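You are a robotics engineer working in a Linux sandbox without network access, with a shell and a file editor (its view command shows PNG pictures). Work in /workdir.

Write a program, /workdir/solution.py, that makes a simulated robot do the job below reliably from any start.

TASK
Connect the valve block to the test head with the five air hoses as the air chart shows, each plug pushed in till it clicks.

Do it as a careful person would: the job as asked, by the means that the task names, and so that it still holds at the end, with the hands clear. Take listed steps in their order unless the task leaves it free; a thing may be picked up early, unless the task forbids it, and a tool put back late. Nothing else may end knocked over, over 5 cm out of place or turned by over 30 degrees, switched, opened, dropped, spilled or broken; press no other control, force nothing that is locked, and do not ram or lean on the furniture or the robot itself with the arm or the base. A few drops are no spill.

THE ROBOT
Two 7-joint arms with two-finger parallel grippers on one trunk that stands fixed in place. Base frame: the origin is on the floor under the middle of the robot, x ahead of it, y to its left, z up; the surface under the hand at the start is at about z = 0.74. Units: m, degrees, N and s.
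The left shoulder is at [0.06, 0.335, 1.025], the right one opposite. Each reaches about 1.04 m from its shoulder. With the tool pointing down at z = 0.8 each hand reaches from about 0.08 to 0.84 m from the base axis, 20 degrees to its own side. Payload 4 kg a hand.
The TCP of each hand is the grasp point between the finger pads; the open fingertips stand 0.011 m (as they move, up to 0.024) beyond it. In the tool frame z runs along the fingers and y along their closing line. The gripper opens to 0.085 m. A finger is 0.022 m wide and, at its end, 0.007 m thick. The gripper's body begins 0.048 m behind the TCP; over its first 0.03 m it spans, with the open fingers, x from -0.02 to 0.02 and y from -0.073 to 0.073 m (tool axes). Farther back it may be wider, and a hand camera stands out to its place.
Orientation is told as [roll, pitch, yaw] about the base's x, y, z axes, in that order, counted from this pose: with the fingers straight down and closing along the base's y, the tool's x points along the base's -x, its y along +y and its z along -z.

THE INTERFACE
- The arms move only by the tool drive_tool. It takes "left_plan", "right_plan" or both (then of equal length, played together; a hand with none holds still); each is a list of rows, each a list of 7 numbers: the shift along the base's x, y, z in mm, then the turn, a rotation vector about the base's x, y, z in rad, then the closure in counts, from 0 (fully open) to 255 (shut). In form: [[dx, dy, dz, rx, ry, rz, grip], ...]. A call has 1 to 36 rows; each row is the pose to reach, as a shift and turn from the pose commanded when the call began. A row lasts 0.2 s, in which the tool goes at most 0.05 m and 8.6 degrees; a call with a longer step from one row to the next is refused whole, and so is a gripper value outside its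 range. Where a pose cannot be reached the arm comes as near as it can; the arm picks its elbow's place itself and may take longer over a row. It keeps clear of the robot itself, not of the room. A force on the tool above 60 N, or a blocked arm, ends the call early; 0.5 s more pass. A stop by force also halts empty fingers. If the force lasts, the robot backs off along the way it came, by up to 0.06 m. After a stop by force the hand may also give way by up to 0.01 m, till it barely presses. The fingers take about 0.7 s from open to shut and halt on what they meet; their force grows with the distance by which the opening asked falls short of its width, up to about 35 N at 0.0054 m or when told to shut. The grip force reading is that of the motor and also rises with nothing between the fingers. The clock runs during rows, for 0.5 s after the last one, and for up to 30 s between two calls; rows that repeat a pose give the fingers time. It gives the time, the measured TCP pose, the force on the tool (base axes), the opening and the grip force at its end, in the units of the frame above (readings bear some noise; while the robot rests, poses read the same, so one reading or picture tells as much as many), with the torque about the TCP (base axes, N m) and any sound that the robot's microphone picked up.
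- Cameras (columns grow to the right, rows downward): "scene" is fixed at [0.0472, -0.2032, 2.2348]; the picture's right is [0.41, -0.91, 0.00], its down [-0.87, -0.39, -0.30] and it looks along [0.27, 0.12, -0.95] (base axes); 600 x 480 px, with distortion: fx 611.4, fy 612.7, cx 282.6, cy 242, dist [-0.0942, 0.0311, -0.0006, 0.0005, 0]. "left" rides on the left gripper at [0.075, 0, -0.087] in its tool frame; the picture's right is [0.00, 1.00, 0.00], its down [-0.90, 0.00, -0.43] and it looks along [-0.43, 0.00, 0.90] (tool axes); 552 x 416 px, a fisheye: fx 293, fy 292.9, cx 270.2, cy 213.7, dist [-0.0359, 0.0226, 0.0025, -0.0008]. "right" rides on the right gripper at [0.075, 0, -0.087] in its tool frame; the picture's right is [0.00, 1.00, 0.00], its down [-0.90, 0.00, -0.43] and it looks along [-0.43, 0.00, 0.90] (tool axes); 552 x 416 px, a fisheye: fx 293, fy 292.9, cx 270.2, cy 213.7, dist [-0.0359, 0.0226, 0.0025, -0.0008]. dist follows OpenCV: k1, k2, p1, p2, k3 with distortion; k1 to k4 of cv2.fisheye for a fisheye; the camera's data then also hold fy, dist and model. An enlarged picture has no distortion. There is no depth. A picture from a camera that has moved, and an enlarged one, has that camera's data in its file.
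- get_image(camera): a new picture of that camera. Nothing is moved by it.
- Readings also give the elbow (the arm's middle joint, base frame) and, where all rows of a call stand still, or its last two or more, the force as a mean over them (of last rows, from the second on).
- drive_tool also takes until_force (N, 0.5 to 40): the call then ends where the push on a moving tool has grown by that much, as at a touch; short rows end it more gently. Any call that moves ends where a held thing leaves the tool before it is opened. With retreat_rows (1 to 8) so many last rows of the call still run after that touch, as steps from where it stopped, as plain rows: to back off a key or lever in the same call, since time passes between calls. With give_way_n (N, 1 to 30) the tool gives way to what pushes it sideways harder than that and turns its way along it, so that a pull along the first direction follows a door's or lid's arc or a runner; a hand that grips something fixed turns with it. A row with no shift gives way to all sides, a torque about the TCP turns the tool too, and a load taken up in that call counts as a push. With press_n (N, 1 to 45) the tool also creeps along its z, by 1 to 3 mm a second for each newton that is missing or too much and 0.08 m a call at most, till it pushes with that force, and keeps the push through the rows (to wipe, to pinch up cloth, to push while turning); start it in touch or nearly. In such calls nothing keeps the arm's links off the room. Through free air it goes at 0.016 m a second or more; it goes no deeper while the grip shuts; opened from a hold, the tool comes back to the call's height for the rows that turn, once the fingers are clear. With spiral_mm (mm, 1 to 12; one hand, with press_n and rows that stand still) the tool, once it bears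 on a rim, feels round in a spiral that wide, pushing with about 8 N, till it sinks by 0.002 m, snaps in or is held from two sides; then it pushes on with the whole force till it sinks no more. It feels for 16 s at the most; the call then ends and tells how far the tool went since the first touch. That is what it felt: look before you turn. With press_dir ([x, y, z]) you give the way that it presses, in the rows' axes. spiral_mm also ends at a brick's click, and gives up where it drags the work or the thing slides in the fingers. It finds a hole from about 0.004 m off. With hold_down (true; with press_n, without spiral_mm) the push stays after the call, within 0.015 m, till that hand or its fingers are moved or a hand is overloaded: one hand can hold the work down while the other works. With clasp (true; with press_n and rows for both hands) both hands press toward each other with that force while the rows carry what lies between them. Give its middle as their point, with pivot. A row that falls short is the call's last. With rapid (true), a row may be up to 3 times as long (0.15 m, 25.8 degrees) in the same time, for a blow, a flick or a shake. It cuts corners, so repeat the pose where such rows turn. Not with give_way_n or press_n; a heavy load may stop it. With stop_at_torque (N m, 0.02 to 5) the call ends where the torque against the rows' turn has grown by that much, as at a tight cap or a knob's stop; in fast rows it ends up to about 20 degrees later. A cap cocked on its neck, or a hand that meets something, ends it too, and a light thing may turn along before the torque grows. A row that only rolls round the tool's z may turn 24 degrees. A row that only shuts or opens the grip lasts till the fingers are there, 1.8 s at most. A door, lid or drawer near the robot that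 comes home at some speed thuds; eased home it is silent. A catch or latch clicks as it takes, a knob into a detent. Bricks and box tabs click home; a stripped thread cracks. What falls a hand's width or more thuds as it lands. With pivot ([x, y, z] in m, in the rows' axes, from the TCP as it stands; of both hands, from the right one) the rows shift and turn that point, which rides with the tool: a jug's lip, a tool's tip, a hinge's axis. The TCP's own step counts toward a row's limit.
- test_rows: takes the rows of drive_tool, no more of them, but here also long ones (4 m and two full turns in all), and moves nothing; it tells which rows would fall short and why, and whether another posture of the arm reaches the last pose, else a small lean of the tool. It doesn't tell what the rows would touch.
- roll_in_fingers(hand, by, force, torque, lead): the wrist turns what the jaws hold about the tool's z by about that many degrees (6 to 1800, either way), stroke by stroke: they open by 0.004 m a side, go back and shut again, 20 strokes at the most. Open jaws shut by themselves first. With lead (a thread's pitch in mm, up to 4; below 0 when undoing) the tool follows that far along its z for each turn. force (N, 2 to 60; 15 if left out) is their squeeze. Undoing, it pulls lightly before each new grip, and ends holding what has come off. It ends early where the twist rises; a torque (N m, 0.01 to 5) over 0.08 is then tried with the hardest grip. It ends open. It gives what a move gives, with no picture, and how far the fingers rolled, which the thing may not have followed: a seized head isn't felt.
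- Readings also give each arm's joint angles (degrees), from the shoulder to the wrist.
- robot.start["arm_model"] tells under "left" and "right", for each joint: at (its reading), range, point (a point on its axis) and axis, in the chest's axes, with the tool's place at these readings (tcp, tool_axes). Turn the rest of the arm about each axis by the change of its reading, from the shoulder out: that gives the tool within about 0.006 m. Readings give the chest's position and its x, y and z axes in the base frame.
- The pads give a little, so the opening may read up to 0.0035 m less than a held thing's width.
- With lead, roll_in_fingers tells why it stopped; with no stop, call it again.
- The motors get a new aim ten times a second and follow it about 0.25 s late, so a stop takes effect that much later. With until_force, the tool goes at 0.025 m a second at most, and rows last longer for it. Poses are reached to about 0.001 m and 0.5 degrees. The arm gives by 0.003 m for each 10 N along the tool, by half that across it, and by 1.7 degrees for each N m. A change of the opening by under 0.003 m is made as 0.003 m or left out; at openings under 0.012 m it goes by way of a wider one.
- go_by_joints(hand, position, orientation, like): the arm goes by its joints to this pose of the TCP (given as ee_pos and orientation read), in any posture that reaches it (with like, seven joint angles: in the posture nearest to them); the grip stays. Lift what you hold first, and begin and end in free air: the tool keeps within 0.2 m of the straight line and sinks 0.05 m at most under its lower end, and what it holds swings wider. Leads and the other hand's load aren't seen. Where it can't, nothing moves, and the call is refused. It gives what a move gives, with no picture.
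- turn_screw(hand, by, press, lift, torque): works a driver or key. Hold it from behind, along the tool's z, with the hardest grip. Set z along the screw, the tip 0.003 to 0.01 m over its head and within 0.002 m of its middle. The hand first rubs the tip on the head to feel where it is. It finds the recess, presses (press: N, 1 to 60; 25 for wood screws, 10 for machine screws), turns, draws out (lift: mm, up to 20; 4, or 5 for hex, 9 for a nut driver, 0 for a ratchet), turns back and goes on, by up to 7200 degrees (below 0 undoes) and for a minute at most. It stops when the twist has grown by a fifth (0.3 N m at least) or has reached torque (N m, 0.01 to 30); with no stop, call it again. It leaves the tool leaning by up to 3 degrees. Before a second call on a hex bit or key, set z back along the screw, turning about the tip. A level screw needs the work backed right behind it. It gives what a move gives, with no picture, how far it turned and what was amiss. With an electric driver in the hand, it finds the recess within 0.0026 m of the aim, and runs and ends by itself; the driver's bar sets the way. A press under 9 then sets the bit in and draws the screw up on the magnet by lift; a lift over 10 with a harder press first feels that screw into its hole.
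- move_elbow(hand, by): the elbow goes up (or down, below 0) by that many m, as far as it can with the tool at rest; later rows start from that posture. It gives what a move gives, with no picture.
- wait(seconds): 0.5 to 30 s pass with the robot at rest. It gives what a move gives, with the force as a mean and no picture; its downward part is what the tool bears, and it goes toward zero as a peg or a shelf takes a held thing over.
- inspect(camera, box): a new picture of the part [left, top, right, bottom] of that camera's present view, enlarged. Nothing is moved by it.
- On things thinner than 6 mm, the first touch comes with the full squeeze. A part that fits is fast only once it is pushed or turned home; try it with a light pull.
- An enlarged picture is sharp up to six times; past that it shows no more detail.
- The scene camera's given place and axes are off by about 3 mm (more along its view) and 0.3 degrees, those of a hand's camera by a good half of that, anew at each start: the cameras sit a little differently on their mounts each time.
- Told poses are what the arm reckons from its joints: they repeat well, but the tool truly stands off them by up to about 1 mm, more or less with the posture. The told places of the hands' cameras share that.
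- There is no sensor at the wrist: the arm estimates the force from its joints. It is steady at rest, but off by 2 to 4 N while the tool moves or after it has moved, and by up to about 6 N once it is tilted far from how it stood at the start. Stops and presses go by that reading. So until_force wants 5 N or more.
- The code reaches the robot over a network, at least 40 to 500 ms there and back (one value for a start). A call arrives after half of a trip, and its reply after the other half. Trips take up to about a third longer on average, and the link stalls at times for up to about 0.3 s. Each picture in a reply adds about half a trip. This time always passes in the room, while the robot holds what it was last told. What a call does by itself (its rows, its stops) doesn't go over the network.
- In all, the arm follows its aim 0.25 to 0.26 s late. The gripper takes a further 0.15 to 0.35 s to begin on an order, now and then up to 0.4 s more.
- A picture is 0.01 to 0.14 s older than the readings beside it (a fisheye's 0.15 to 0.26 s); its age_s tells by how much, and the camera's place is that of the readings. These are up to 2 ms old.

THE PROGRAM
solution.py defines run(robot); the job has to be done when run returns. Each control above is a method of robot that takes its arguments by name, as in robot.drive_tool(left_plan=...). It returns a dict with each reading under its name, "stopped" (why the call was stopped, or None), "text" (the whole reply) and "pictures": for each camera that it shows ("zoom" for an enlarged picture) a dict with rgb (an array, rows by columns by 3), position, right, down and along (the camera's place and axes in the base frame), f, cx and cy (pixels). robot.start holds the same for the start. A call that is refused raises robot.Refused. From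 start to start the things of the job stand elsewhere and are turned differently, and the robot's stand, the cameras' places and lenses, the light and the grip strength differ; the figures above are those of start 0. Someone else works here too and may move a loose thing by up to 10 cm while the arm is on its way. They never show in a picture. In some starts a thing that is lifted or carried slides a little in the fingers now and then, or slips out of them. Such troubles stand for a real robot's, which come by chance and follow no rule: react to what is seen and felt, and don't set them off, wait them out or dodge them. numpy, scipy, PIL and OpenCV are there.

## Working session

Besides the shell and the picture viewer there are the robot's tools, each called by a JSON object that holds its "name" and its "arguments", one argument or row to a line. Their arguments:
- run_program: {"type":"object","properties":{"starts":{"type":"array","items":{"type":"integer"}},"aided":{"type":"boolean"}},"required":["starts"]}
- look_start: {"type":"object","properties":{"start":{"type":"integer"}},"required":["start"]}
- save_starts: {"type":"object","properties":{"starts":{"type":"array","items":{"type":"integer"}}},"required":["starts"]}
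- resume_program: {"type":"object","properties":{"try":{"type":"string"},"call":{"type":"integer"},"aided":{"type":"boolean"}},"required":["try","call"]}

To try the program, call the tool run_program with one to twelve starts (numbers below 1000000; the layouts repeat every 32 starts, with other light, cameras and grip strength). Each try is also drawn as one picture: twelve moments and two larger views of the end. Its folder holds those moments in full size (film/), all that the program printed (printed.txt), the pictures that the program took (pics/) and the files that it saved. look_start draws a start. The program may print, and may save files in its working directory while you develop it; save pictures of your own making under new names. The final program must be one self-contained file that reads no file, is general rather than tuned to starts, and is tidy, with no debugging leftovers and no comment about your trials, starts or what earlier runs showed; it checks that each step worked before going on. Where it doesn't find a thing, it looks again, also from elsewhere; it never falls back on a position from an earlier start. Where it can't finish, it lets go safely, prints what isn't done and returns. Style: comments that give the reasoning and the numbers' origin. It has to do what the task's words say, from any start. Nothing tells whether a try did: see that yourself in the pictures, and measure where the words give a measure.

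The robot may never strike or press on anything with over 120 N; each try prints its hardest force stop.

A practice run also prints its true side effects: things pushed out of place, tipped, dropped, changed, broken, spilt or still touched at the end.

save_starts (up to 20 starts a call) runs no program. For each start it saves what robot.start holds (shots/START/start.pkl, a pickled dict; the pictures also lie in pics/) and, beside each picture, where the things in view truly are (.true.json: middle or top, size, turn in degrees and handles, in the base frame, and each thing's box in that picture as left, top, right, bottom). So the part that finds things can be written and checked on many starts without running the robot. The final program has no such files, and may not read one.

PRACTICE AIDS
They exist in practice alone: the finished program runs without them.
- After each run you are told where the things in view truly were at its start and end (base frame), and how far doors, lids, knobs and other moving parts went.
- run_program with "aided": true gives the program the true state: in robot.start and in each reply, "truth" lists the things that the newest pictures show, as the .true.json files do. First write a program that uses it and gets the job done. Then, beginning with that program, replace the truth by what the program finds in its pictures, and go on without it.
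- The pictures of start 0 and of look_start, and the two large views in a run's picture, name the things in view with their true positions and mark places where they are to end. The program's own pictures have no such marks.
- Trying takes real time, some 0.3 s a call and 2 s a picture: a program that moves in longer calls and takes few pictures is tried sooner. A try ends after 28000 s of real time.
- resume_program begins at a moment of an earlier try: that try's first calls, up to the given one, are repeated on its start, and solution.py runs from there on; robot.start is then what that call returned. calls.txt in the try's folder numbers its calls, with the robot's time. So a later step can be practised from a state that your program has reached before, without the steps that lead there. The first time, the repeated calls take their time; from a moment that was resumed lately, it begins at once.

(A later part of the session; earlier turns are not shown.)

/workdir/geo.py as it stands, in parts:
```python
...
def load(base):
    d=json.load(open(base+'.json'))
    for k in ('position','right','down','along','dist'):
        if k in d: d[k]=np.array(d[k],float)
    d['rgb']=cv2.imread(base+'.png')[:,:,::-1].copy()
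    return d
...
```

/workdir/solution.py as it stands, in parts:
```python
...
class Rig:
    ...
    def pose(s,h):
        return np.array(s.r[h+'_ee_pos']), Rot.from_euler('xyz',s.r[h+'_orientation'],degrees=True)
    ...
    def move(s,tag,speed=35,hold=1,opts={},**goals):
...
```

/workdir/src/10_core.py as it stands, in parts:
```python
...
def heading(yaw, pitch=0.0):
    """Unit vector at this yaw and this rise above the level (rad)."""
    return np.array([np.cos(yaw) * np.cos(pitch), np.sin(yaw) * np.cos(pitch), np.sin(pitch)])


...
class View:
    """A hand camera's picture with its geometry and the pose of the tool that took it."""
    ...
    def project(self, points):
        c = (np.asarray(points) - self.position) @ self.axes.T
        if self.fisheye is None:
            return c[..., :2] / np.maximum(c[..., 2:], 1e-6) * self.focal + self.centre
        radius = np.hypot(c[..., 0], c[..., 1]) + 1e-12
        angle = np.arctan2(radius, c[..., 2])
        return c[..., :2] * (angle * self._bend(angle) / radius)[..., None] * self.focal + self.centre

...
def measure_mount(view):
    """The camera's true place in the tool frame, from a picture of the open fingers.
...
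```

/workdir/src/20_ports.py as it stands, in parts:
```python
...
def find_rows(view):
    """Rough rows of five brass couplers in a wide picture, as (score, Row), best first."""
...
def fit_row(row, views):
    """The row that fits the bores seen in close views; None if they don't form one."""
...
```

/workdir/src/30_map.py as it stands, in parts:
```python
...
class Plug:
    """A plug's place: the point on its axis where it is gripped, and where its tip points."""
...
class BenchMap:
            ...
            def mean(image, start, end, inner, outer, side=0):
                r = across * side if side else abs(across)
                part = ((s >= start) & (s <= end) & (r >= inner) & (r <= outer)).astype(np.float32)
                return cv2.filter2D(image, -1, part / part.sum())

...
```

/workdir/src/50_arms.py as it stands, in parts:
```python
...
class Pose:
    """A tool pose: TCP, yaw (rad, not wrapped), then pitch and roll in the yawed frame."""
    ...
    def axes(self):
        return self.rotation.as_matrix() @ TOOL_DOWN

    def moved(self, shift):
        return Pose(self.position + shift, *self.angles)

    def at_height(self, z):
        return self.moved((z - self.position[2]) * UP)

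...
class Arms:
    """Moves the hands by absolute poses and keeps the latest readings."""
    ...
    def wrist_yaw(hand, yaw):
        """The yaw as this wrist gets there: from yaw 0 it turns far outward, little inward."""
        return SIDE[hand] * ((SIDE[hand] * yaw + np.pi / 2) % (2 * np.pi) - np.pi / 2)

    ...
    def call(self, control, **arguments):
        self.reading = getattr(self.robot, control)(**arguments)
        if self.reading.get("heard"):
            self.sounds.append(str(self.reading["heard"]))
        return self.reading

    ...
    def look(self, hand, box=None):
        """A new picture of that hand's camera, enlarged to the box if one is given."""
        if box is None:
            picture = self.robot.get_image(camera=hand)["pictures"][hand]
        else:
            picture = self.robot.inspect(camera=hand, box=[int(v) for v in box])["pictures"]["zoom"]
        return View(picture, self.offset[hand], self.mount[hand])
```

```bash
cd /workdir; cat src/20_ports.py src/30_map.py src/50_arms.py
```

```text
# ======================================================================== ports

class Row:
    """Five ports side by side; index 0 is the leftmost. 'inward' is the way a plug goes in."""

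    def __init__(self, middle, yaw):
        self.middle, self.yaw = np.array(middle, float), float(yaw)
        self.inward = heading(yaw)
        self.leftward = heading(yaw + np.pi / 2)
        self.ports = self.middle + np.outer(2 - np.arange(5), self.leftward) * PORT_PITCH

    def local(self, points):
        """Points as (inward, leftward, up) from the middle port's mouth."""
        return (np.asarray(points) - self.middle) @ np.array([self.inward, self.leftward, UP]).T


def brassiness(rgb):
    """About 0.6 on brass (and yellow), 0 or less on grey and blue."""
    return (np.minimum(rgb[..., 0], 1.25 * rgb[..., 1]) - rgb[..., 2]) / (rgb.max(-1) + 20)


def find_rows(view):
    """Rough rows of five brass couplers in a wide picture, as (score, Row), best first."""
    step = 0.003
    x, y = np.meshgrid(np.arange(0.35, 0.9, step), np.arange(-0.6, 0.6, step), indexing="ij")
    # Seen from above and in front, a coupler's blob lies about 8 mm behind its mouth.
    points = np.stack([x + 0.008, y, np.full_like(x, BENCH_Z + PORT_HEIGHT)], -1)
    brass = cv2.blur(view.sample(points, np.maximum(brassiness(view.rgb), 0)), (3, 5))
    best, best_yaw = np.zeros_like(brass), np.zeros_like(brass)
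    for yaw in np.radians(np.arange(-20, 21, 2.5)):
        def shifted(k):
            return ndimage.shift(brass, k * PORT_PITCH / step * heading(yaw + np.pi / 2)[:2], order=1)
        # All five teeth of the comb must be brass and the gaps between them not.
        score = np.min([shifted(k) for k in range(-2, 3)], 0) - np.mean([shifted(k + 0.5) for k in range(-2, 2)], 0)
        best_yaw[score > best] = yaw
        best = np.maximum(best, score)
    peaks = np.argwhere((best == ndimage.maximum_filter(best, 41)) & (best > 0.08))
    found = [(best[i, j], Row([x[i, j], y[i, j], BENCH_Z + PORT_HEIGHT], best_yaw[i, j])) for i, j in peaks]
    return sorted(found, key=lambda f: -f[0])


def find_bores(view):
    """Pixel centres of the bores in an enlarged picture: dark ellipses ringed by brass."""
    rgb = cv2.GaussianBlur(view.rgb, (0, 0), 0.8)
    brass = brassiness(rgb) > 0.25
    solid = ndimage.binary_fill_holes(brass)
    labels, _ = ndimage.label(solid & ~brass)
    bores = []
    for number, box in enumerate(ndimage.find_objects(labels), 1):
        # The bore's inner wall may shine like brass, so take the hull of its steel lip.
        hull = cv2.convexHull(np.argwhere(labels[box] == number)[:, ::-1].astype(np.int32))
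        moments = cv2.moments(hull)
        if moments["m00"] < 40:
            continue
        inside = cv2.fillConvexPoly(np.zeros(labels[box].shape, np.uint8), hull, 1) > 0
        middle = np.array([moments["m10"], moments["m01"]]) / moments["m00"] + [box[1].start, box[0].start]
        if np.percentile(rgb[box][inside].mean(-1), 40) < 0.6 * np.median(rgb[brass].mean(-1)):
            bores.append(middle)
    return np.array(bores).reshape(-1, 2)


def fit_row(row, views):
    """The row that fits the bores seen in close views; None if they don't form one."""
    seen = [(view, bores) for view in views for bores in [find_bores(view)] if len(bores) >= 3]
    if len(seen) < 2:
        return None

    def misses(p):
        ports = Row(p[:3], p[3]).ports
        gaps = [view.project(ports)[:, None] - bores for view, bores in seen]
        return np.concatenate([g[np.arange(5), np.linalg.norm(g, axis=2).argmin(1)] for g in gaps])

    p = np.r_[row.middle, row.yaw]
    for softness in (10.0, 1.0):
        p = optimize.least_squares(lambda q: misses(q).ravel(), p, loss="cauchy", f_scale=softness,
                                   x_scale=[0.001, 0.001, 0.001, 0.01]).x
    hit = (np.linalg.norm(misses(p), axis=1) < 2.5).reshape(-1, 5)
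    return Row(p[:3], p[3]) if hit.any(0).all() and (hit.sum(1) >= 3).sum() >= 2 else None


# ======================================================================== the hoses on the bench

def colour_maps(rgb, bench):
    """For each hose colour, how surely (0 to 1) each pixel has it, given the bench's colour."""
    rgb = rgb / bench
    a = rgb[..., 0] - 0.5 * (rgb[..., 1] + rgb[..., 2])
    b = 0.866 * (rgb[..., 1] - rgb[..., 2])
    hue = np.degrees(np.arctan2(b, a))
    chroma = np.hypot(a, b) / (rgb.max(-1) + 0.12)      # hoses 0.6 to 0.8, the bench below 0.1
    maps = {name: ramp(chroma, 0.2, 0.45) * ramp(abs((hue - own + 180) % 360 - 180), 30, 16)
            for name, own in HUES.items()}
    maps["white"] = ramp(rgb.min(-1), 1.06, 1.3) * ramp(chroma, 0.3, 0.2)
    return {name: m.astype(np.float32) for name, m in maps.items()}


def bench_colour(rgb, usable, window):
    """The bare bench's colour at each pixel: medians over a window wider than hoses and plugs."""
    typical = np.median(rgb[usable], 0)
    level = np.where(usable, (rgb / typical).mean(-1), 1.0)
    shrink = max(1, window // 15)
    small = np.clip(128 * level[::shrink, ::shrink], 0, 255).astype(np.uint8)
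    smooth = cv2.GaussianBlur(cv2.medianBlur(small, 15).astype(np.float32), (0, 0), 2) / 128
    # Shadows must not make the lit bench beside them look white.
    return np.clip(cv2.resize(smooth, level.shape[::-1]), 0.9, 1.25)[..., None] * typical


class Plug:
    """A plug's place: the point on its axis where it is gripped, and where its tip points."""

    def __init__(self, point, yaw, pitch=0.0, score=1.0):
        self.point, self.yaw, self.pitch, self.score = np.array(point, float), float(yaw), float(pitch), score
        self.axis = heading(yaw, pitch)

    def at(self, from_tip):
        return self.point + np.multiply.outer(GRIP_AT - np.asarray(from_tip), self.axis)


class Hose:
    """What the map shows of one hose: its loose plugs (leftmost first) and its curve."""

    def __init__(self, plugs, curve, covered):
        self.plugs, self.curve, self.covered = plugs, curve, covered


class BenchMap:
    """The bench from above, put together from the hand cameras' wide pictures."""

    STEP = 0.0015

    def __init__(self, views, rows, bench_z):
        self.z = bench_z + 0.006                        # between a hose's top and a plug's axis
        middle = np.mean([row.middle for row in rows.values()], 0)
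        self.origin = middle[:2] - [0.39, 0.64]
        cells = np.indices((int(0.55 / self.STEP), int(1.28 / self.STEP))).transpose(1, 2, 0)
        self.points = self.place(cells)
        self.maps = {name: np.zeros(cells.shape[:2], np.float32) for name in COLOURS}
        self.bare = np.zeros(cells.shape[:2], bool)
        nearest = np.full(cells.shape[:2], np.inf)
        for view in views:
            usable = self.clear_sight(view, rows, bench_z)
            rgb = view.sample(self.points)
            front = usable & (abs(self.points[..., 0] - middle[0] + 0.15) < 0.14)
            bench = bench_colour(rgb, front if front.sum() > 1000 else usable, int(0.07 / self.STEP))
            maps = colour_maps(rgb, bench)
            # Wide patches that aren't bench (chart, bin, the next bench) are no hoses.
            odd = (sum(maps.values()) > 0.4) | ((rgb / bench).mean(-1) < 0.55)
            disc = cv2.getStructuringElement(cv2.MORPH_ELLIPSE, (27, 27))
            wide = cv2.morphologyEx(ndimage.binary_closing(odd, iterations=1).astype(np.uint8), cv2.MORPH_OPEN, disc)
            wide = (cv2.dilate(wide, disc) > 0) & (self.points[..., 0] > middle[0])
            distance = np.linalg.norm(self.points - view.position, axis=-1)
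            better = usable & (distance < nearest)
            nearest[better] = distance[better]
            self.bare[better] = ~(odd | wide)[better]
            for name in COLOURS:
                self.maps[name][better] = (maps[name] * ~wide)[better]
        self.seen = np.isfinite(nearest)

    def place(self, cells):
        flat = self.origin + np.asarray(cells) * self.STEP
        return np.concatenate([flat, np.full_like(flat[..., :1], self.z)], -1)

    def cell(self, points):
        cells = np.rint((np.asarray(points)[..., :2] - self.origin) / self.STEP).astype(int)
        return tuple(np.moveaxis(np.clip(cells, 0, np.array(self.bare.shape) - 1), -1, 0))

    def clear_sight(self, view, rows, bench_z):
        """The cells that this picture shows, not hidden by the open fingers or a fixture."""
        height, width = view.rgb.shape[:2]
        v, u = np.indices((height, width))
        free = (np.hypot(u - view.centre[0], v - view.centre[1]) < 280) & (v > 1) & (u > 1) & (u < width - 2)
        free &= (v < 240) | ((abs(u - view.centre[0]) < 75) & (v < 340))
        free = free.astype(np.uint8)
        for hand, row in rows.items():
            couplers = (0.0, COUPLER_LENGTH, 2 * PORT_PITCH + COUPLER_RADIUS, PORT_HEIGHT + COUPLER_RADIUS)
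            for near, far, half, top in FIXTURES[hand] + [couplers]:
                foot = PORT_HEIGHT - COUPLER_RADIUS if near == 0 else 0
                corners = [row.middle + a * row.inward + b * row.leftward + (bench_z + c - row.middle[2]) * UP
                           for a in (near - 0.002, far) for b in np.linspace(-half, half, 7) for c in (foot, top)]
                cv2.fillConvexPoly(free, cv2.convexHull(np.rint(view.project(corners)).astype(np.int32)), 0)
        return view.sample(self.points, free.astype(np.float32)) > 0.99

    def plug_candidates(self, colour):
        """Places where this colour has a sleeve's shape: a wide end on a thin line."""
        own = self.maps[colour]
        others = np.max([m for name, m in self.maps.items() if name not in (colour, "white")], 0)
        reach = int(0.04 / self.STEP)
        dx, dy = (np.indices((2 * reach + 1,) * 2) - reach) * self.STEP
        best, best_yaw = np.full(own.shape, -1.0, np.float32), np.zeros(own.shape)
        for yaw in np.radians(np.arange(0, 360, 10)):
            s = GRIP_AT - (dx * np.cos(yaw) + dy * np.sin(yaw))
            across = dy * np.cos(yaw) - dx * np.sin(yaw)

            def mean(image, start, end, inner, outer, side=0):
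                r = across * side if side else abs(across)
                part = ((s >= start) & (s <= end) & (r >= inner) & (r <= outer)).astype(np.float32)
                return cv2.filter2D(image, -1, part / part.sum())

            flanks = np.minimum(*[mean(own, HEX_END + 0.001, SLEEVE_END, 0.003, 0.007, side) for side in (-1, 1)])
            score = (flanks - 0.6 * mean(own, HEX_END, PLUG_END, 0.011, 0.015)
                     - 0.6 * mean(own, PLUG_END + 0.001, PLUG_END + 0.016, 0.0055, 0.009)
                     + 0.4 * mean(np.maximum(own, 0.5 * others), PLUG_END, PLUG_END + 0.022, 0, 0.002) - 0.4)
            # Ahead of the sleeve the colour ends; but steel may shine white.
            ahead = (0.0, HEX_END - 0.002, 0.004, 0.007) if colour == "white" else (0.006, HEX_END - 0.002, 0, 0.007)
            score -= 0.5 * mean(own, *ahead)
            best_yaw[score > best] = yaw
            best = np.maximum(best, score)
        peaks = np.argwhere((best == ndimage.maximum_filter(best, 17)) & (best > 0.12))
        plugs = [Plug(self.place(c) + 0.002 * UP, best_yaw[tuple(c)], score=best[tuple(c)]) for c in peaks]
        return sorted(plugs, key=lambda p: -p.score)[:5]


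# ======================================================================== motion

class Pose:
    """A tool pose: TCP, yaw (rad, not wrapped), then pitch and roll in the yawed frame."""

    def __init__(self, position, yaw=0.0, pitch=0.0, roll=0.0):
        self.position = np.array(position, float)
        self.angles = np.array([yaw, pitch, roll], float)

    @property
    def rotation(self):
        return Rotation.from_euler("ZYX", self.angles)

    @property
    def axes(self):
        return self.rotation.as_matrix() @ TOOL_DOWN

    def moved(self, shift):
        return Pose(self.position + shift, *self.angles)

    def at_height(self, z):
        return self.moved((z - self.position[2]) * UP)

    def toward(self, other, share):
        return Pose(self.position + share * (other.position - self.position),
                    *(self.angles + share * (other.angles - self.angles)))


class Arms:
    """Moves the hands by absolute poses and keeps the latest readings."""

    MAX_ROWS = 36

    def __init__(self, robot):
        self.robot = robot
        self.reading = robot.start
        self.grip = {hand: OPEN for hand in HANDS}
        self.sounds = []
        self.offset, self.mount = {}, {hand: MOUNT for hand in HANDS}
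        for hand in HANDS:
            # Camera places and TCP readings differ by a small fixed shift; work in the TCP's frame.
            self.offset[hand] = View(robot.start["pictures"][hand]).tcp - self.pose(hand).position

    def pose(self, hand):
        rotation = Rotation.from_euler("xyz", self.reading[hand + "_orientation"], degrees=True)
        yaw, pitch, roll = rotation.as_euler("ZYX")
        return Pose(self.reading[hand + "_ee_pos"], self.wrist_yaw(hand, yaw), pitch, roll)

    @staticmethod
    def wrist_yaw(hand, yaw):
        """The yaw as this wrist gets there: from yaw 0 it turns far outward, little inward."""
        return SIDE[hand] * ((SIDE[hand] * yaw + np.pi / 2) % (2 * np.pi) - np.pi / 2)

    def width(self, hand):
        return self.reading[hand + "_width"]

    def force(self, hand):
        return np.array(self.reading[hand + "_force"])

    def call(self, control, **arguments):
        self.reading = getattr(self.robot, control)(**arguments)
        if self.reading.get("heard"):
            self.sounds.append(str(self.reading["heard"]))
        return self.reading

    def rows(self, hand, poses):
        """drive_tool rows for these poses, counted from where the tool is now."""
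        now = self.pose(hand)
        return [[*map(float, 1000 * (p.position - now.position)),
                 *map(float, (p.rotation * now.rotation.inv()).as_rotvec()), self.grip[hand]] for p in poses]

    def move(self, paths, step=0.04, **options):
        """Takes each hand through its waypoints (as many for each); True if nothing stopped it."""
        tracks = {hand: [self.pose(hand)] for hand in paths}
        for leg in zip(*paths.values()):
            starts = [tracks[hand][-1] for hand in paths]
            count = 1 + int(max(max(np.linalg.norm(b.position - a.position) / step,
                                    np.linalg.norm(b.angles - a.angles) / np.radians(7.5))
                                for a, b in zip(starts, leg)))
            for hand, a, b in zip(paths, starts, leg):
                tracks[hand] += [a.toward(b, k / count) for k in range(1, count + 1)]
        # The last pose is repeated so that readings and pictures show the arm at rest.
        tracks = {hand: track[1:] + track[-1:] for hand, track in tracks.items()}
        total = len(next(iter(tracks.values())))
        for first in range(0, total, self.MAX_ROWS):
            plans = {hand + "_plan": self.rows(hand, track[first:first + self.MAX_ROWS])
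                     for hand, track in tracks.items()}
            if self.call("drive_tool", **plans, **options)["stopped"]:
                return False
        return True

    def set_grip(self, values):
        self.grip.update(values)
        self.call("drive_tool", **{hand + "_plan": [[0, 0, 0, 0, 0, 0, value]] * 2 for hand, value in values.items()})

    def look(self, hand, box=None):
        """A new picture of that hand's camera, enlarged to the box if one is given."""
        if box is None:
            picture = self.robot.get_image(camera=hand)["pictures"][hand]
        else:
            picture = self.robot.inspect(camera=hand, box=[int(v) for v in box])["pictures"]["zoom"]
        return View(picture, self.offset[hand], self.mount[hand])
```

```bash
cd /workdir; cat geo.py mont.py t5.py base_exp.py; cat exp2.py
```

```text
import numpy as np, cv2, json
def load(base):
    d=json.load(open(base+'.json'))
    for k in ('position','right','down','along','dist'):
        if k in d: d[k]=np.array(d[k],float)
    d['rgb']=cv2.imread(base+'.png')[:,:,::-1].copy()
    return d
def axes(p):
    M=np.array([p['right'],p['down'],p['along']],float)
    u,_,vt=np.linalg.svd(M); return u@vt
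def project(p,X):
    X=np.asarray(X,float); c=(X-p['position'])@axes(p).T
    x,y,z=c[...,0],c[...,1],c[...,2]
    m=p.get('model')
    if m=='fisheye':
        r=np.hypot(x,y)+1e-12; t=np.arctan2(r,z); k=p['dist']; t2=t*t
        s=t*(1+t2*(k[0]+t2*(k[1]+t2*(k[2]+t2*k[3]))))/r
        a,b=x*s,y*s
    elif m=='radial':
        a,b=x/z,y/z; k1,k2,p1,p2,k3=p['dist']; r2=a*a+b*b; s=1+r2*(k1+r2*(k2+r2*k3))
        a,b=a*s+2*p1*a*b+p2*(r2+2*a*a), b*s+p1*(r2+2*b*b)+2*p2*a*b
    else: a,b=x/z,y/z
    return np.stack([p['f']*a+p['cx'],p.get('fy',p['f'])*b+p['cy']],-1)
def ray(p,uv):
    uv=np.asarray(uv,float); a=(uv[...,0]-p['cx'])/p['f']; b=(uv[...,1]-p['cy'])/p.get('fy',p['f'])
    if p.get('model')=='fisheye':
        d=np.hypot(a,b)+1e-12; t=d.copy(); k=p['dist']
        for _ in range(8):
            t2=t*t; t=d/(1+t2*(k[0]+t2*(k[1]+t2*(k[2]+t2*k[3]))))
        c=np.stack([a/d*np.sin(t),b/d*np.sin(t),np.cos(t)],-1)
    else:
        c=np.stack([a,b,np.ones_like(a)],-1); c/=np.linalg.norm(c,axis=-1,keepdims=True)
    return c@axes(p)
def tri(obs):
    A=np.zeros((3,3)); b=np.zeros(3)
    for p,uv in obs:
        d=ray(p,uv); M=np.eye(3)-np.outer(d,d); A+=M; b+=M@p['position']
    X=np.linalg.solve(A,b); return X,[np.round(project(p,X)-uv,1) for p,uv in obs]
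def save(f,rgb): cv2.imwrite(f,np.ascontiguousarray(rgb[:,:,::-1]))
import sys, cv2, numpy as np
def mont(files, cols, out, scale=1.0):
    ims=[cv2.imread(f) if isinstance(f,str) else f for f in files]
    ims=[cv2.resize(i,None,fx=scale,fy=scale,interpolation=cv2.INTER_AREA if scale<1 else cv2.INTER_CUBIC) for i in ims]
    h=max(i.shape[0] for i in ims); w=max(i.shape[1] for i in ims)
    rows=(len(ims)+cols-1)//cols
    M=np.zeros((rows*h,cols*w,3),np.uint8)
    for k,i in enumerate(ims):
        M[k//cols*h:k//cols*h+i.shape[0],k%cols*w:k%cols*w+i.shape[1]]=i
    cv2.imwrite(out,M)
if __name__=='__main__':
    mont(sys.argv[4:],int(sys.argv[2]),sys.argv[1],float(sys.argv[3]))
import pickle,time,json,sys
exec(''.join(open('src/'+f).read() for f in ('10_core.py','20_ports.py','30_map.py','50_arms.py')))
from mont import mont
np.set_printoptions(precision=1,suppress=True,linewidth=200)
class Rb: pass
PAL={'red':(0,0,255),'yellow':(0,220,255),'green':(0,200,0),'blue':(255,120,0),'white':(255,255,255)}
def render(M):
    im=np.zeros(M.bare.shape+(3,),np.float32); im[M.seen]=30; im[M.bare]=70
    for c in COLOURS: im=im*(1-M.maps[c][...,None])+M.maps[c][...,None]*np.array(PAL[c])
    return im.astype(np.uint8)
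ims=[]
for s in range(20):
    r=Rb(); r.start=pickle.load(open(f'shots/{s}/start.pkl','rb')); A=Arms(r); t=time.time()
    V=[]
    for h in HANDS:
        v=View(r.start['pictures'][h],A.offset[h]); m=measure_mount(v); V.append(View(r.start['pictures'][h],A.offset[h],m))
    F=[row.middle for v in V for sc,row in find_rows(v) if sc>0.2]; l=max(F,key=lambda m:m[1]); l=np.array([round((l[0]-.03)/.05)*.05+.03,round((l[1]-.03)/.05)*.05+.03,.792])
    rows={'left':Row(l,0),'right':Row(l-[0,.26,0],0)}
    M=BenchMap(V,rows,0.74); im=render(M)
    T={}
    for c in ('scene','left','right'):
        for q in json.load(open(f'shots/{s}/pics/000_{c}.true.json'))['things']: T[(q['name'],tuple(q['centre']))]=q
    line=''
    for c in COLOURS:
        tr=[np.array(q['centre']) for q in T.values() if q['name']==c+' hose plug']
        line+=' | '+c[0]
        for p in M.plug_candidates(c):
            e=min(np.linalg.norm((p.at(0.023)-q)[:2]) for q in tr)*1000
            line+=' %.2f(%s)'%(p.score,'%d'%e if e<12 else 'X')
            a,b=M.cell(p.at(0.046)),M.cell(p.at(-0.01)); cv2.line(im,(int(a[1]),int(a[0])),(int(b[1]),int(b[0])),(255,0,255),1)
    print(s,line,'%.1fs'%(time.time()-t))
    im=im[::-1,::-1].copy(); cv2.putText(im,str(s),(5,350),0,0.8,(255,255,0),2); ims.append(im)
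mont(ims[:18],3,'view/a.png',0.75)
import numpy as np, pickle
from scipy.spatial.transform import Rotation as Rot
class Rig:
    def __init__(s,robot):
        s.robot=robot; s.r=robot.start; s.grip={'left':0,'right':0}; s.log=[]
    def pose(s,h):
        return np.array(s.r[h+'_ee_pos']), Rot.from_euler('xyz',s.r[h+'_orientation'],degrees=True)
    def show(s,tag,hs):
        r=s.r
        for h in hs:
            print(tag,h,'t',r['time'],r[h+'_ee_pos'],r[h+'_orientation'],'F',r[h+'_force'],'T',r[h+'_ft_torque'],'w',r[h+'_width'],r[h+'_finger_force'],'j',r[h+'_joint angles'],'stop',r['stopped'])
        ex=[l for l in r['text'].split('\n') if not l.startswith(('time','left_','right_','chest','left joints','right joints'))]
        if ex: print('   extra',ex,[k for k in r if not k.startswith(('left','right','chest'))])
    def move(s,tag,speed=35,hold=1,opts={},**goals):
        n=1; D={}
        for h,(p,e,g) in goals.items():
            p0,r0=s.pose(h)
            d=(np.array(p)-p0)*1000 if p is not None else np.zeros(3)
            rv=(Rot.from_euler('xyz',e,degrees=True)*r0.inv()).as_rotvec() if e is not None else np.zeros(3)
            if g is not None: s.grip[h]=g
            n=max(n,int(max(np.linalg.norm(d)/speed,np.degrees(np.linalg.norm(rv))/7))+1); D[h]=np.r_[d,rv]
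        plans={h+'_plan':[list(map(float,D[h]*min(k,n)/n))+[s.grip[h]] for k in range(1,n+1+hold)] for h in D}
        s.r=s.robot.drive_tool(**plans,**opts); s.show(tag,goals); return s.r
    def snap(s,h,box=None):
        r=s.robot.get_image(camera=h) if box is None else s.robot.inspect(camera=h,box=box)
        return r
    def plugs(s,colour):
        T=s.snap('scene')['truth']
        if isinstance(T,dict): T=T.get('things',T)
        P=sorted([t for t in T if t['name']==colour+' hose plug'],key=lambda t:-t['centre'][1])
        H=[t for t in T if t['name']==colour+' air hose']
        print(P,H)
        out=[]
        for t in P:
            c=np.array(t['centre']); e=min(np.array(H[0]['corners']),key=lambda q:np.linalg.norm(q-c))
            a=np.radians(t['yaw']+90); d=np.array([np.cos(a),np.sin(a),0])
            if d@(c-e)<0: d=-d
            out.append((c,d))
        return out
def run(robot):
    g=Rig(robot); g.grip={'left':255,'right':255}
    g.r=robot.wait(seconds=0.5)
    B=[200,210,340,350]
    def tr(r):
        print('   truth',[(t['centre'],t['yaw'],t['tilt']) for t in r.get('truth',[]) if t['name']=='yellow hose plug'])
    tr(g.snap('scene'))
    h='left'; p=[0.494,0.1165,0.8090]
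    g.move('pre',**{h:(p,[0,0,0],None)});g.move('pre',**{h:(p,[0,0,0],None)})
    g.r=robot.drive_tool(left_plan=[[k*2.0,0,0,0,0,0,255] for k in (1,2,3,4,5,6,6,6)]); g.show('PUSH',[h]); tr(g.r)
    for k in range(14):
        g.r=robot.drive_tool(left_plan=[[2,0,0,0,0,0,255]]*3); g.show('step',['left']); tr(g.r)
        if abs(g.r['left_force'][0])>40 or 'heard' in g.r: break
    g.snap('left',B)
    for k in range(12):
        g.r=robot.drive_tool(left_plan=[[-3,0,0,0,0,0,255]]*3); g.show('back',['left']); tr(g.r)
        if g.r['left_force'][0]>12: break
    g.r=robot.drive_tool(left_plan=[[8,0,0,0,0,0,255]]*3); g.show('back',['left']); tr(g.r)
    h='right'; p=[0.494,-0.2165+0.002,0.8135-0.002]
    g.move('pre',**{h:(p,[0,0,0],None)});g.move('pre',**{h:(p,[0,0,0],None)})
    g.r=robot.drive_tool(right_plan=[[0,0,0,0,0,0,255]]*3,press_n=25,press_dir=[1,0,0],spiral_mm=5,pivot=[0.03,0,-0.021]); g.show('spiral',['right']); tr(g.r)
    g.snap('right',B)
```

```bash
cd /workdir; python3 mont.py view/a.png 3 1.0 shots/11/pics/000_left.png shots/11/pics/000_right.png shots/11/pics/000_scene.png shots/17/pics/000_left.png shots/17/pics/000_right.png shots/17/pics/000_scene.png; ls runs/008_start0 runs/008_start0/pics; cat runs/008_start0/calls.txt | head -30
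```

```text
runs/008_start0:
calls.txt
film
film.png
pics
printed.txt
solution.py

runs/008_start0/pics:
017_scene.json
017_scene.png
029_zoom.json
029_zoom.png
050_zoom.json
050_zoom.png
1 0.1 s get_image
2 3.6 s drive_tool
3 4.8 s drive_tool
4 6.2 s drive_tool
5 7.5 s drive_tool
6 7.6 s inspect
7 7.7 s inspect
8 7.8 s get_image
9 9.2 s drive_tool
10 9.2 s get_image
11 12.8 s drive_tool
12 14.0 s drive_tool
13 15.0 s wait
14 15.1 s get_image
15 16.1 s drive_tool
16 17.0 s drive_tool
17 19.2 s drive_tool
18 20.4 s drive_tool
19 21.5 s drive_tool
20 22.7 s drive_tool
21 23.8 s drive_tool
22 25.0 s drive_tool
23 26.1 s drive_tool
24 26.2 s inspect
25 27.4 s drive_tool
26 28.5 s drive_tool
27 29.7 s drive_tool
28 30.8 s drive_tool
29 32.0 s drive_tool
30 33.1 s drive_tool
```

View /workdir/view/a.png

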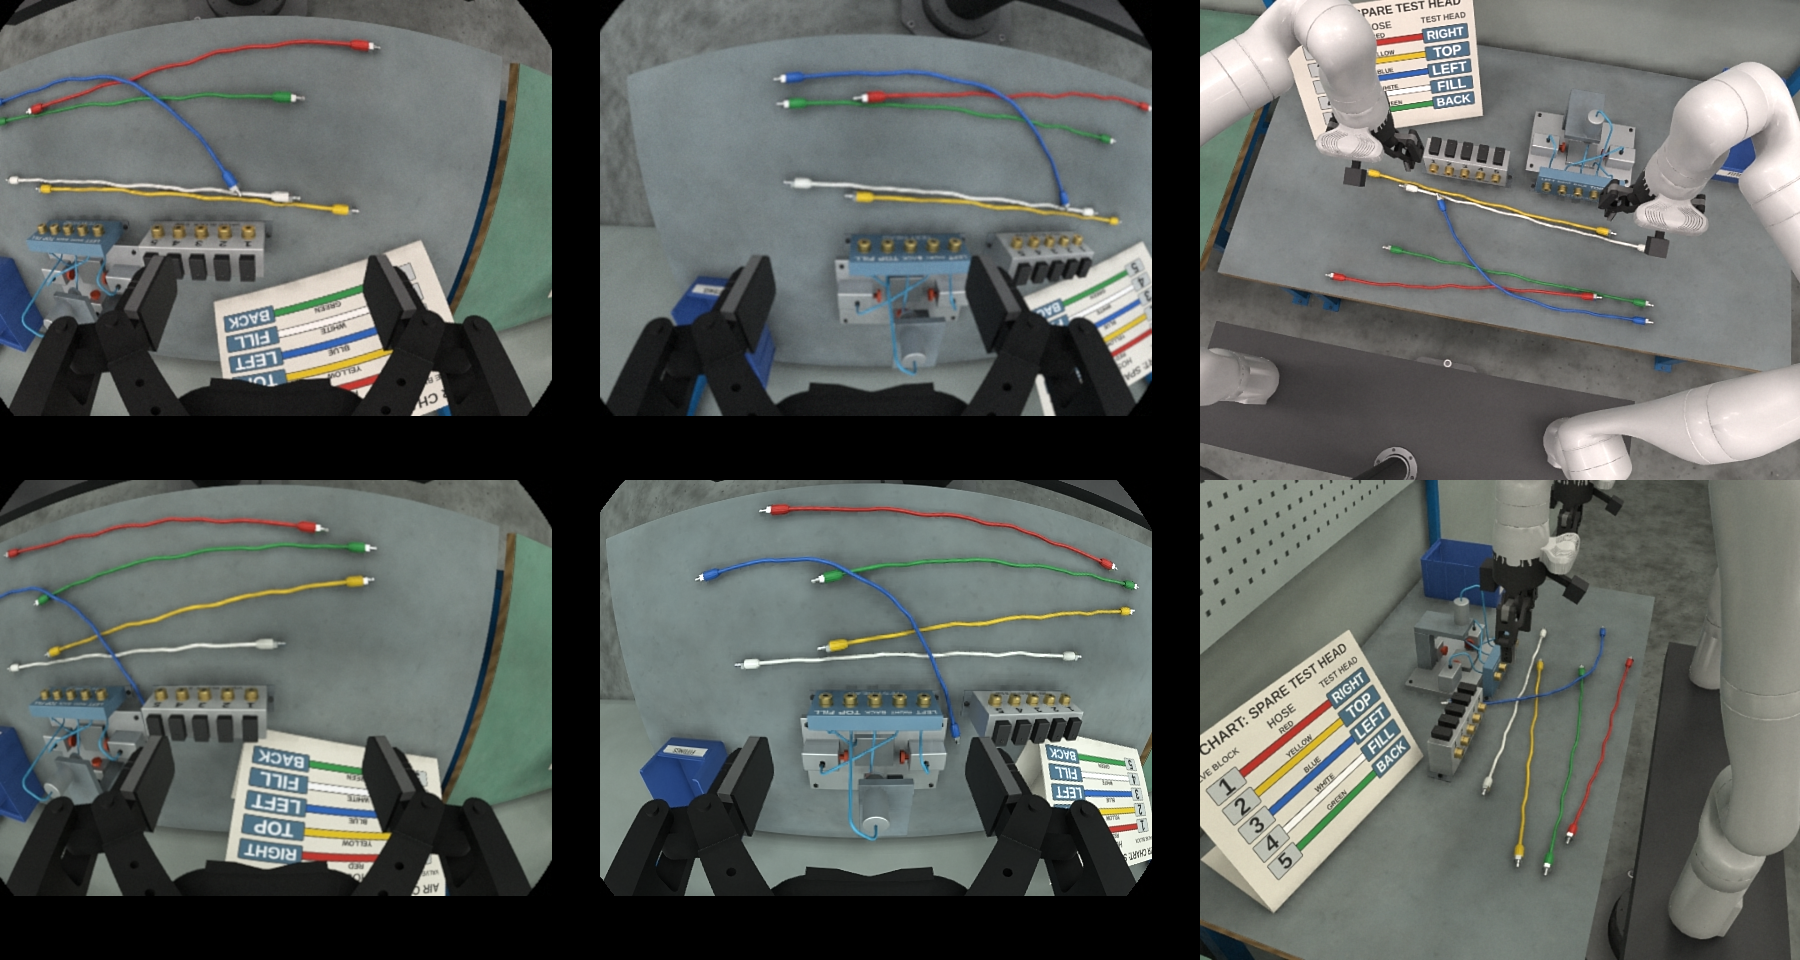

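```bash
cd /workdir; mkdir -p dev; cat > dev/rec.py <<'EOF'


# ---------------- development only ----------------
import pickle as _pk, time as _time, traceback as _tb
class Recorder:
    def __init__(s, robot):
        s._r = robot; s.start = robot.start; s.Refused = robot.Refused; s.tag = ''
        s._f = open('log.pkl', 'wb'); s._put('start', {}, robot.start); s.n = 0
    def _put(s, name, kw, rep):
        rep = dict(rep)
        if rep.get('pictures'):
            rep['pictures'] = {k: {**p, 'rgb': cv2.imencode('.png', np.ascontiguousarray(p['rgb']))[1]} for k, p in rep['pictures'].items()}
        _pk.dump((name, kw, rep, s.tag), s._f); s._f.flush()
    def __getattr__(s, name):
        f = getattr(s._r, name)
        def g(**kw):
            try:
                rep = f(**kw)
            except s.Refused as e:
                s._put(name, kw, {'refused': str(e)}); raise
            s.n += 1; s._put(name, kw, rep); s.last = rep
            return rep
        return g
_run = run
def run(robot):
    np.set_printoptions(precision=4, suppress=True, linewidth=200)
    t = _time.process_time()
    _run(Recorder(robot))
    print('cpu', round(_time.process_time() - t, 1))
EOF
cat > dev/log.py <<'EOF'
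import pickle, cv2, numpy as np, glob
def read(run):
    out=[]
    with open(run+'/log.pkl','rb') as f:
        while True:
            try: out.append(pickle.load(f))
            except EOFError: break
    return out
def decode(rep):
    rep=dict(rep)
    if rep.get('pictures'):
        rep['pictures']={k:{**p,'rgb':cv2.imdecode(p['rgb'],-1)} for k,p in rep['pictures'].items()}
    return rep
def source():
    return ''.join(open(f).read() for f in sorted(glob.glob('/workdir/src/*.py')))
EOF
cat > dev/collect.py <<'EOF'

def true_plugs(T, colour):
    P=sorted([t for t in T if t['name']==colour+' hose plug'],key=lambda t:-t['centre'][1])
    H=[t for t in T if t['name']==colour+' air hose']
    out=[]
    for t in P:
        c=np.array(t['centre']); e=min(np.array(H[0]['corners']),key=lambda q:np.linalg.norm(q-c))
        a=np.radians(t['yaw']+90); d=heading(a)
        if d@(c-e)<0: a+=np.pi; d=-d
        out.append(Plug(c-d*(GRIP_AT-0.023),a))
    return out

NOMINAL={'right':[-33.7,28.2,-67.7,83.7,26,85.4,146.4],'left':[4.9,19.5,-31.9,83.4,10.3,80.1,143]}
def run(robot):
    A=Arms(robot)
    for h in HANDS:
        m=measure_mount(View(robot.start['pictures'][h],A.offset[h])); A.mount[h]=m
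        print(h,robot.start[h+'_joint angles'],m)
    for h in HANDS:
        A.call('go_by_joints',hand=h,position=[0.45,SIDE[h]*0.2-0.07,1.08],orientation=[0,0,0],like=NOMINAL[h])
    robot.tag='wide'
    V={h:A.look(h) for h in HANDS}
    F={h:find_rows(V[h]) for h in HANDS}
    print({h:[(round(s,2),r.middle,r.yaw) for s,r in F[h]] for h in HANDS})
    rows={h:max([r for s,r in F[h] if s>0.15],key=lambda r:SIDE[h]*r.middle[1]) for h in HANDS}
    views={h:[] for h in HANDS}
    for dx,z in ((-0.07,0.885),(-0.02,0.875)):
        A.move({h:[Pose((rows[h].middle+[dx,0,0])).at_height(z)] for h in HANDS})
        for h in HANDS:
            robot.tag='row '+h
            px=A.look(h).project(rows[h].ports); c=px.mean(0)
            views[h].append(A.look(h,[c[0]-145,c[1]-60,c[0]+145,c[1]+90]))
    for h in HANDS:
        r=fit_row(rows[h],views[h]); print(h,'row',None if r is None else (r.middle,np.degrees(r.yaw)))
        rows[h]=r or rows[h]
    mid=(rows['left'].middle+rows['right'].middle)/2
    A.move({h:[A.pose(h).moved([-0.03,0,0.08]),Pose([mid[0]-0.14,mid[1]+SIDE[h]*0.23,1.04])] for h in HANDS})
    robot.tag='survey'
    for h in HANDS: A.look(h)
    A.move({'left':[Pose([mid[0]-0.08,0.2,1.08],0,np.radians(-45))]})
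    robot.tag='chart'
    A.look('left'); A.look('left',[100,0,450,260])
    A.move({'left':[Pose([mid[0]-0.14,mid[1]+0.23,1.04])]})
    robot.tag='scene'
    robot.get_image(camera='scene')
    T=robot.last['truth']+robot.start['truth']
    TT=[]
    for t in T:
        if not any(t['name']==u['name'] and np.allclose(t['centre'],u['centre'],atol=0.005) for u in TT): TT.append(t)
    for c in COLOURS:
        P=true_plugs(TT,c)
        if len(P)<2: print('missing',c); continue
        P=dict(zip(HANDS,P))
        yaw={h:A.wrist_yaw(h,P[h].yaw) for h in HANDS}
        A.move({h:[A.pose(h).at_height(max(0.9,A.pose(h).position[2])),Pose(P[h].point+0.075*P[h].axis*(P[h].point[0]+0.075*P[h].axis[0]<mid[0]),yaw[h]).at_height(0.9 if P[h].point[0]<mid[0] else 1.0)] for h in HANDS})
        for low in (0,1):
            if low:
                A.move({h:[Pose(P[h].point,yaw[h]).at_height(A.pose(h).position[2]),Pose(P[h].point,yaw[h]).at_height(0.81 if P[h].point[0]<mid[0]-0.07 else A.pose(h).position[2])] for h in HANDS})
            for h in HANDS:
                robot.tag=f'plug {c} {h} {low}'
                v=A.look(h) if 0 else None
                pic=dict(robot.start['pictures'][h]); p=A.pose(h)
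                ax=View.IN_TOOL@p.axes.T; pic.update(position=p.position+p.axes@MOUNT+A.offset[h],right=ax[0],down=ax[1],along=ax[2])
                q=View(pic,A.offset[h],A.mount[h]).project(P[h].at(0.027)); r=70 if low else 60
                A.look(h,[q[0]-r,max(0,q[1]-r),q[0]+r,max(0,q[1]-r)+2*r])
    A.move({h:[A.pose(h).at_height(1.0)] for h in HANDS})
EOF
cat src/*.py dev/collect.py dev/rec.py > solution.py; python3 -c "import ast;ast.parse(open('solution.py').read())"
```

```text
(no output)
```

{"name": "run_program", "arguments": {
  "starts": [11],
  "aided": true
}}

```text
start 11: the program ran to its end; ended at 53 s after 53 calls; force stops 0; side effects: none; picture: runs/009_start11/film.png
truly, at the start (base frame, m): blue air hose middle [0.372, -0.19, 0.746]; blue hose plug middle [0.526, 0.027, 0.749], turned 122.0 degrees; blue hose plug middle [0.333, -0.462, 0.748], turned 1.0 degrees; red air hose middle [0.337, -0.061, 0.744]; red hose plug middle [0.309, 0.222, 0.748], turned -180.0 degrees; red hose plug middle [0.367, -0.345, 0.748], turned 4.0 degrees; green air hose middle [0.384, -0.174, 0.744]; green hose plug middle [0.395, 0.111, 0.748], turned 178.0 degrees; green hose plug middle [0.372, -0.459, 0.748], turned -2.0 degrees; yellow air hose middle [0.545, -0.077, 0.744]; yellow hose plug middle [0.571, 0.207, 0.748], turned 175.0 degrees; yellow hose plug middle [0.523, -0.361, 0.748], turned -4.0 degrees; white air hose middle [0.524, -0.174, 0.744]; white hose plug middle [0.549, 0.11, 0.748], turned 176.0 degrees; white hose plug middle [0.499, -0.458, 0.748], turned -4.0 degrees; air chart middle [0.795, 0.203, 0.873], turned -71.0 degrees
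truly, at the end (base frame, m): blue air hose middle [0.372, -0.19, 0.746]; blue hose plug middle [0.526, 0.027, 0.749], turned 122.0 degrees; blue hose plug middle [0.333, -0.462, 0.748], turned 1.0 degrees; red air hose middle [0.337, -0.061, 0.744]; red hose plug middle [0.309, 0.222, 0.748], turned -180.0 degrees; red hose plug middle [0.367, -0.345, 0.748], turned 4.0 degrees; green air hose middle [0.384, -0.174, 0.744]; green hose plug middle [0.395, 0.111, 0.748], turned 178.0 degrees; green hose plug middle [0.372, -0.459, 0.748], turned -2.0 degrees; yellow air hose middle [0.545, -0.077, 0.744]; yellow hose plug middle [0.571, 0.207, 0.748], turned 175.0 degrees; yellow hose plug middle [0.523, -0.361, 0.748], turned -4.0 degrees; white air hose middle [0.524, -0.174, 0.744]; white hose plug middle [0.549, 0.11, 0.748], turned 176.0 degrees; white hose plug middle [0.499, -0.458, 0.748], turned -4.0 degrees; air chart middle [0.795, 0.203, 0.873], turned -71.0 degrees
left [17.3, 22.7, -23.3, 73.4, 8.7, 85.7, 140.4] [ 0.0767  0.0002 -0.0894]
right [117.3, -37.2, 76.6, 92.5, 36.3, 95.9, 140.4] [ 0.0751  0.     -0.0869]
{'left': [(np.float32(0.38), array([ 0.581, -0.021,  0.792]), 0.0), (np.float32(0.3), array([ 0.578, -0.282,  0.792]), 0.0)], 'right': [(np.float32(0.35), array([ 0.581, -0.021,  0.792]), 0.0), (np.float32(0.34), array([ 0.581, -0.282,  0.792]), 0.0)]}
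left row (array([ 0.579 , -0.0199,  0.792 ]), np.float64(0.10154994757497945))
right row None
cpu 1.5
```

```bash
cd /workdir; ls runs/009_start11/pics | grep png | tr '\n' ' '; python3 mont.py view/a.png 4 0.85 $(ls runs/009_start11/pics/*.png | sed -n 1,14p)
```

```text
000_left.png 000_right.png 000_scene.png 004_left.png 005_right.png 007_left.png 008_zoom.png 009_right.png 010_zoom.png 013_left.png 014_zoom.png 015_right.png 016_zoom.png 018_left.png 019_right.png 022_left.png 023_zoom.png 025_scene.png 027_zoom.png 028_zoom.png 031_zoom.png 032_zoom.png 034_zoom.png 035_zoom.png 038_zoom.png 039_zoom.png 041_zoom.png 042_zoom.png 045_zoom.png 046_zoom.png 048_zoom.png 049_zoom.png 052_zoom.png 053_zoom.png 055_zoom.png 056_zoom.png 059_zoom.png 060_zoom.png 
```

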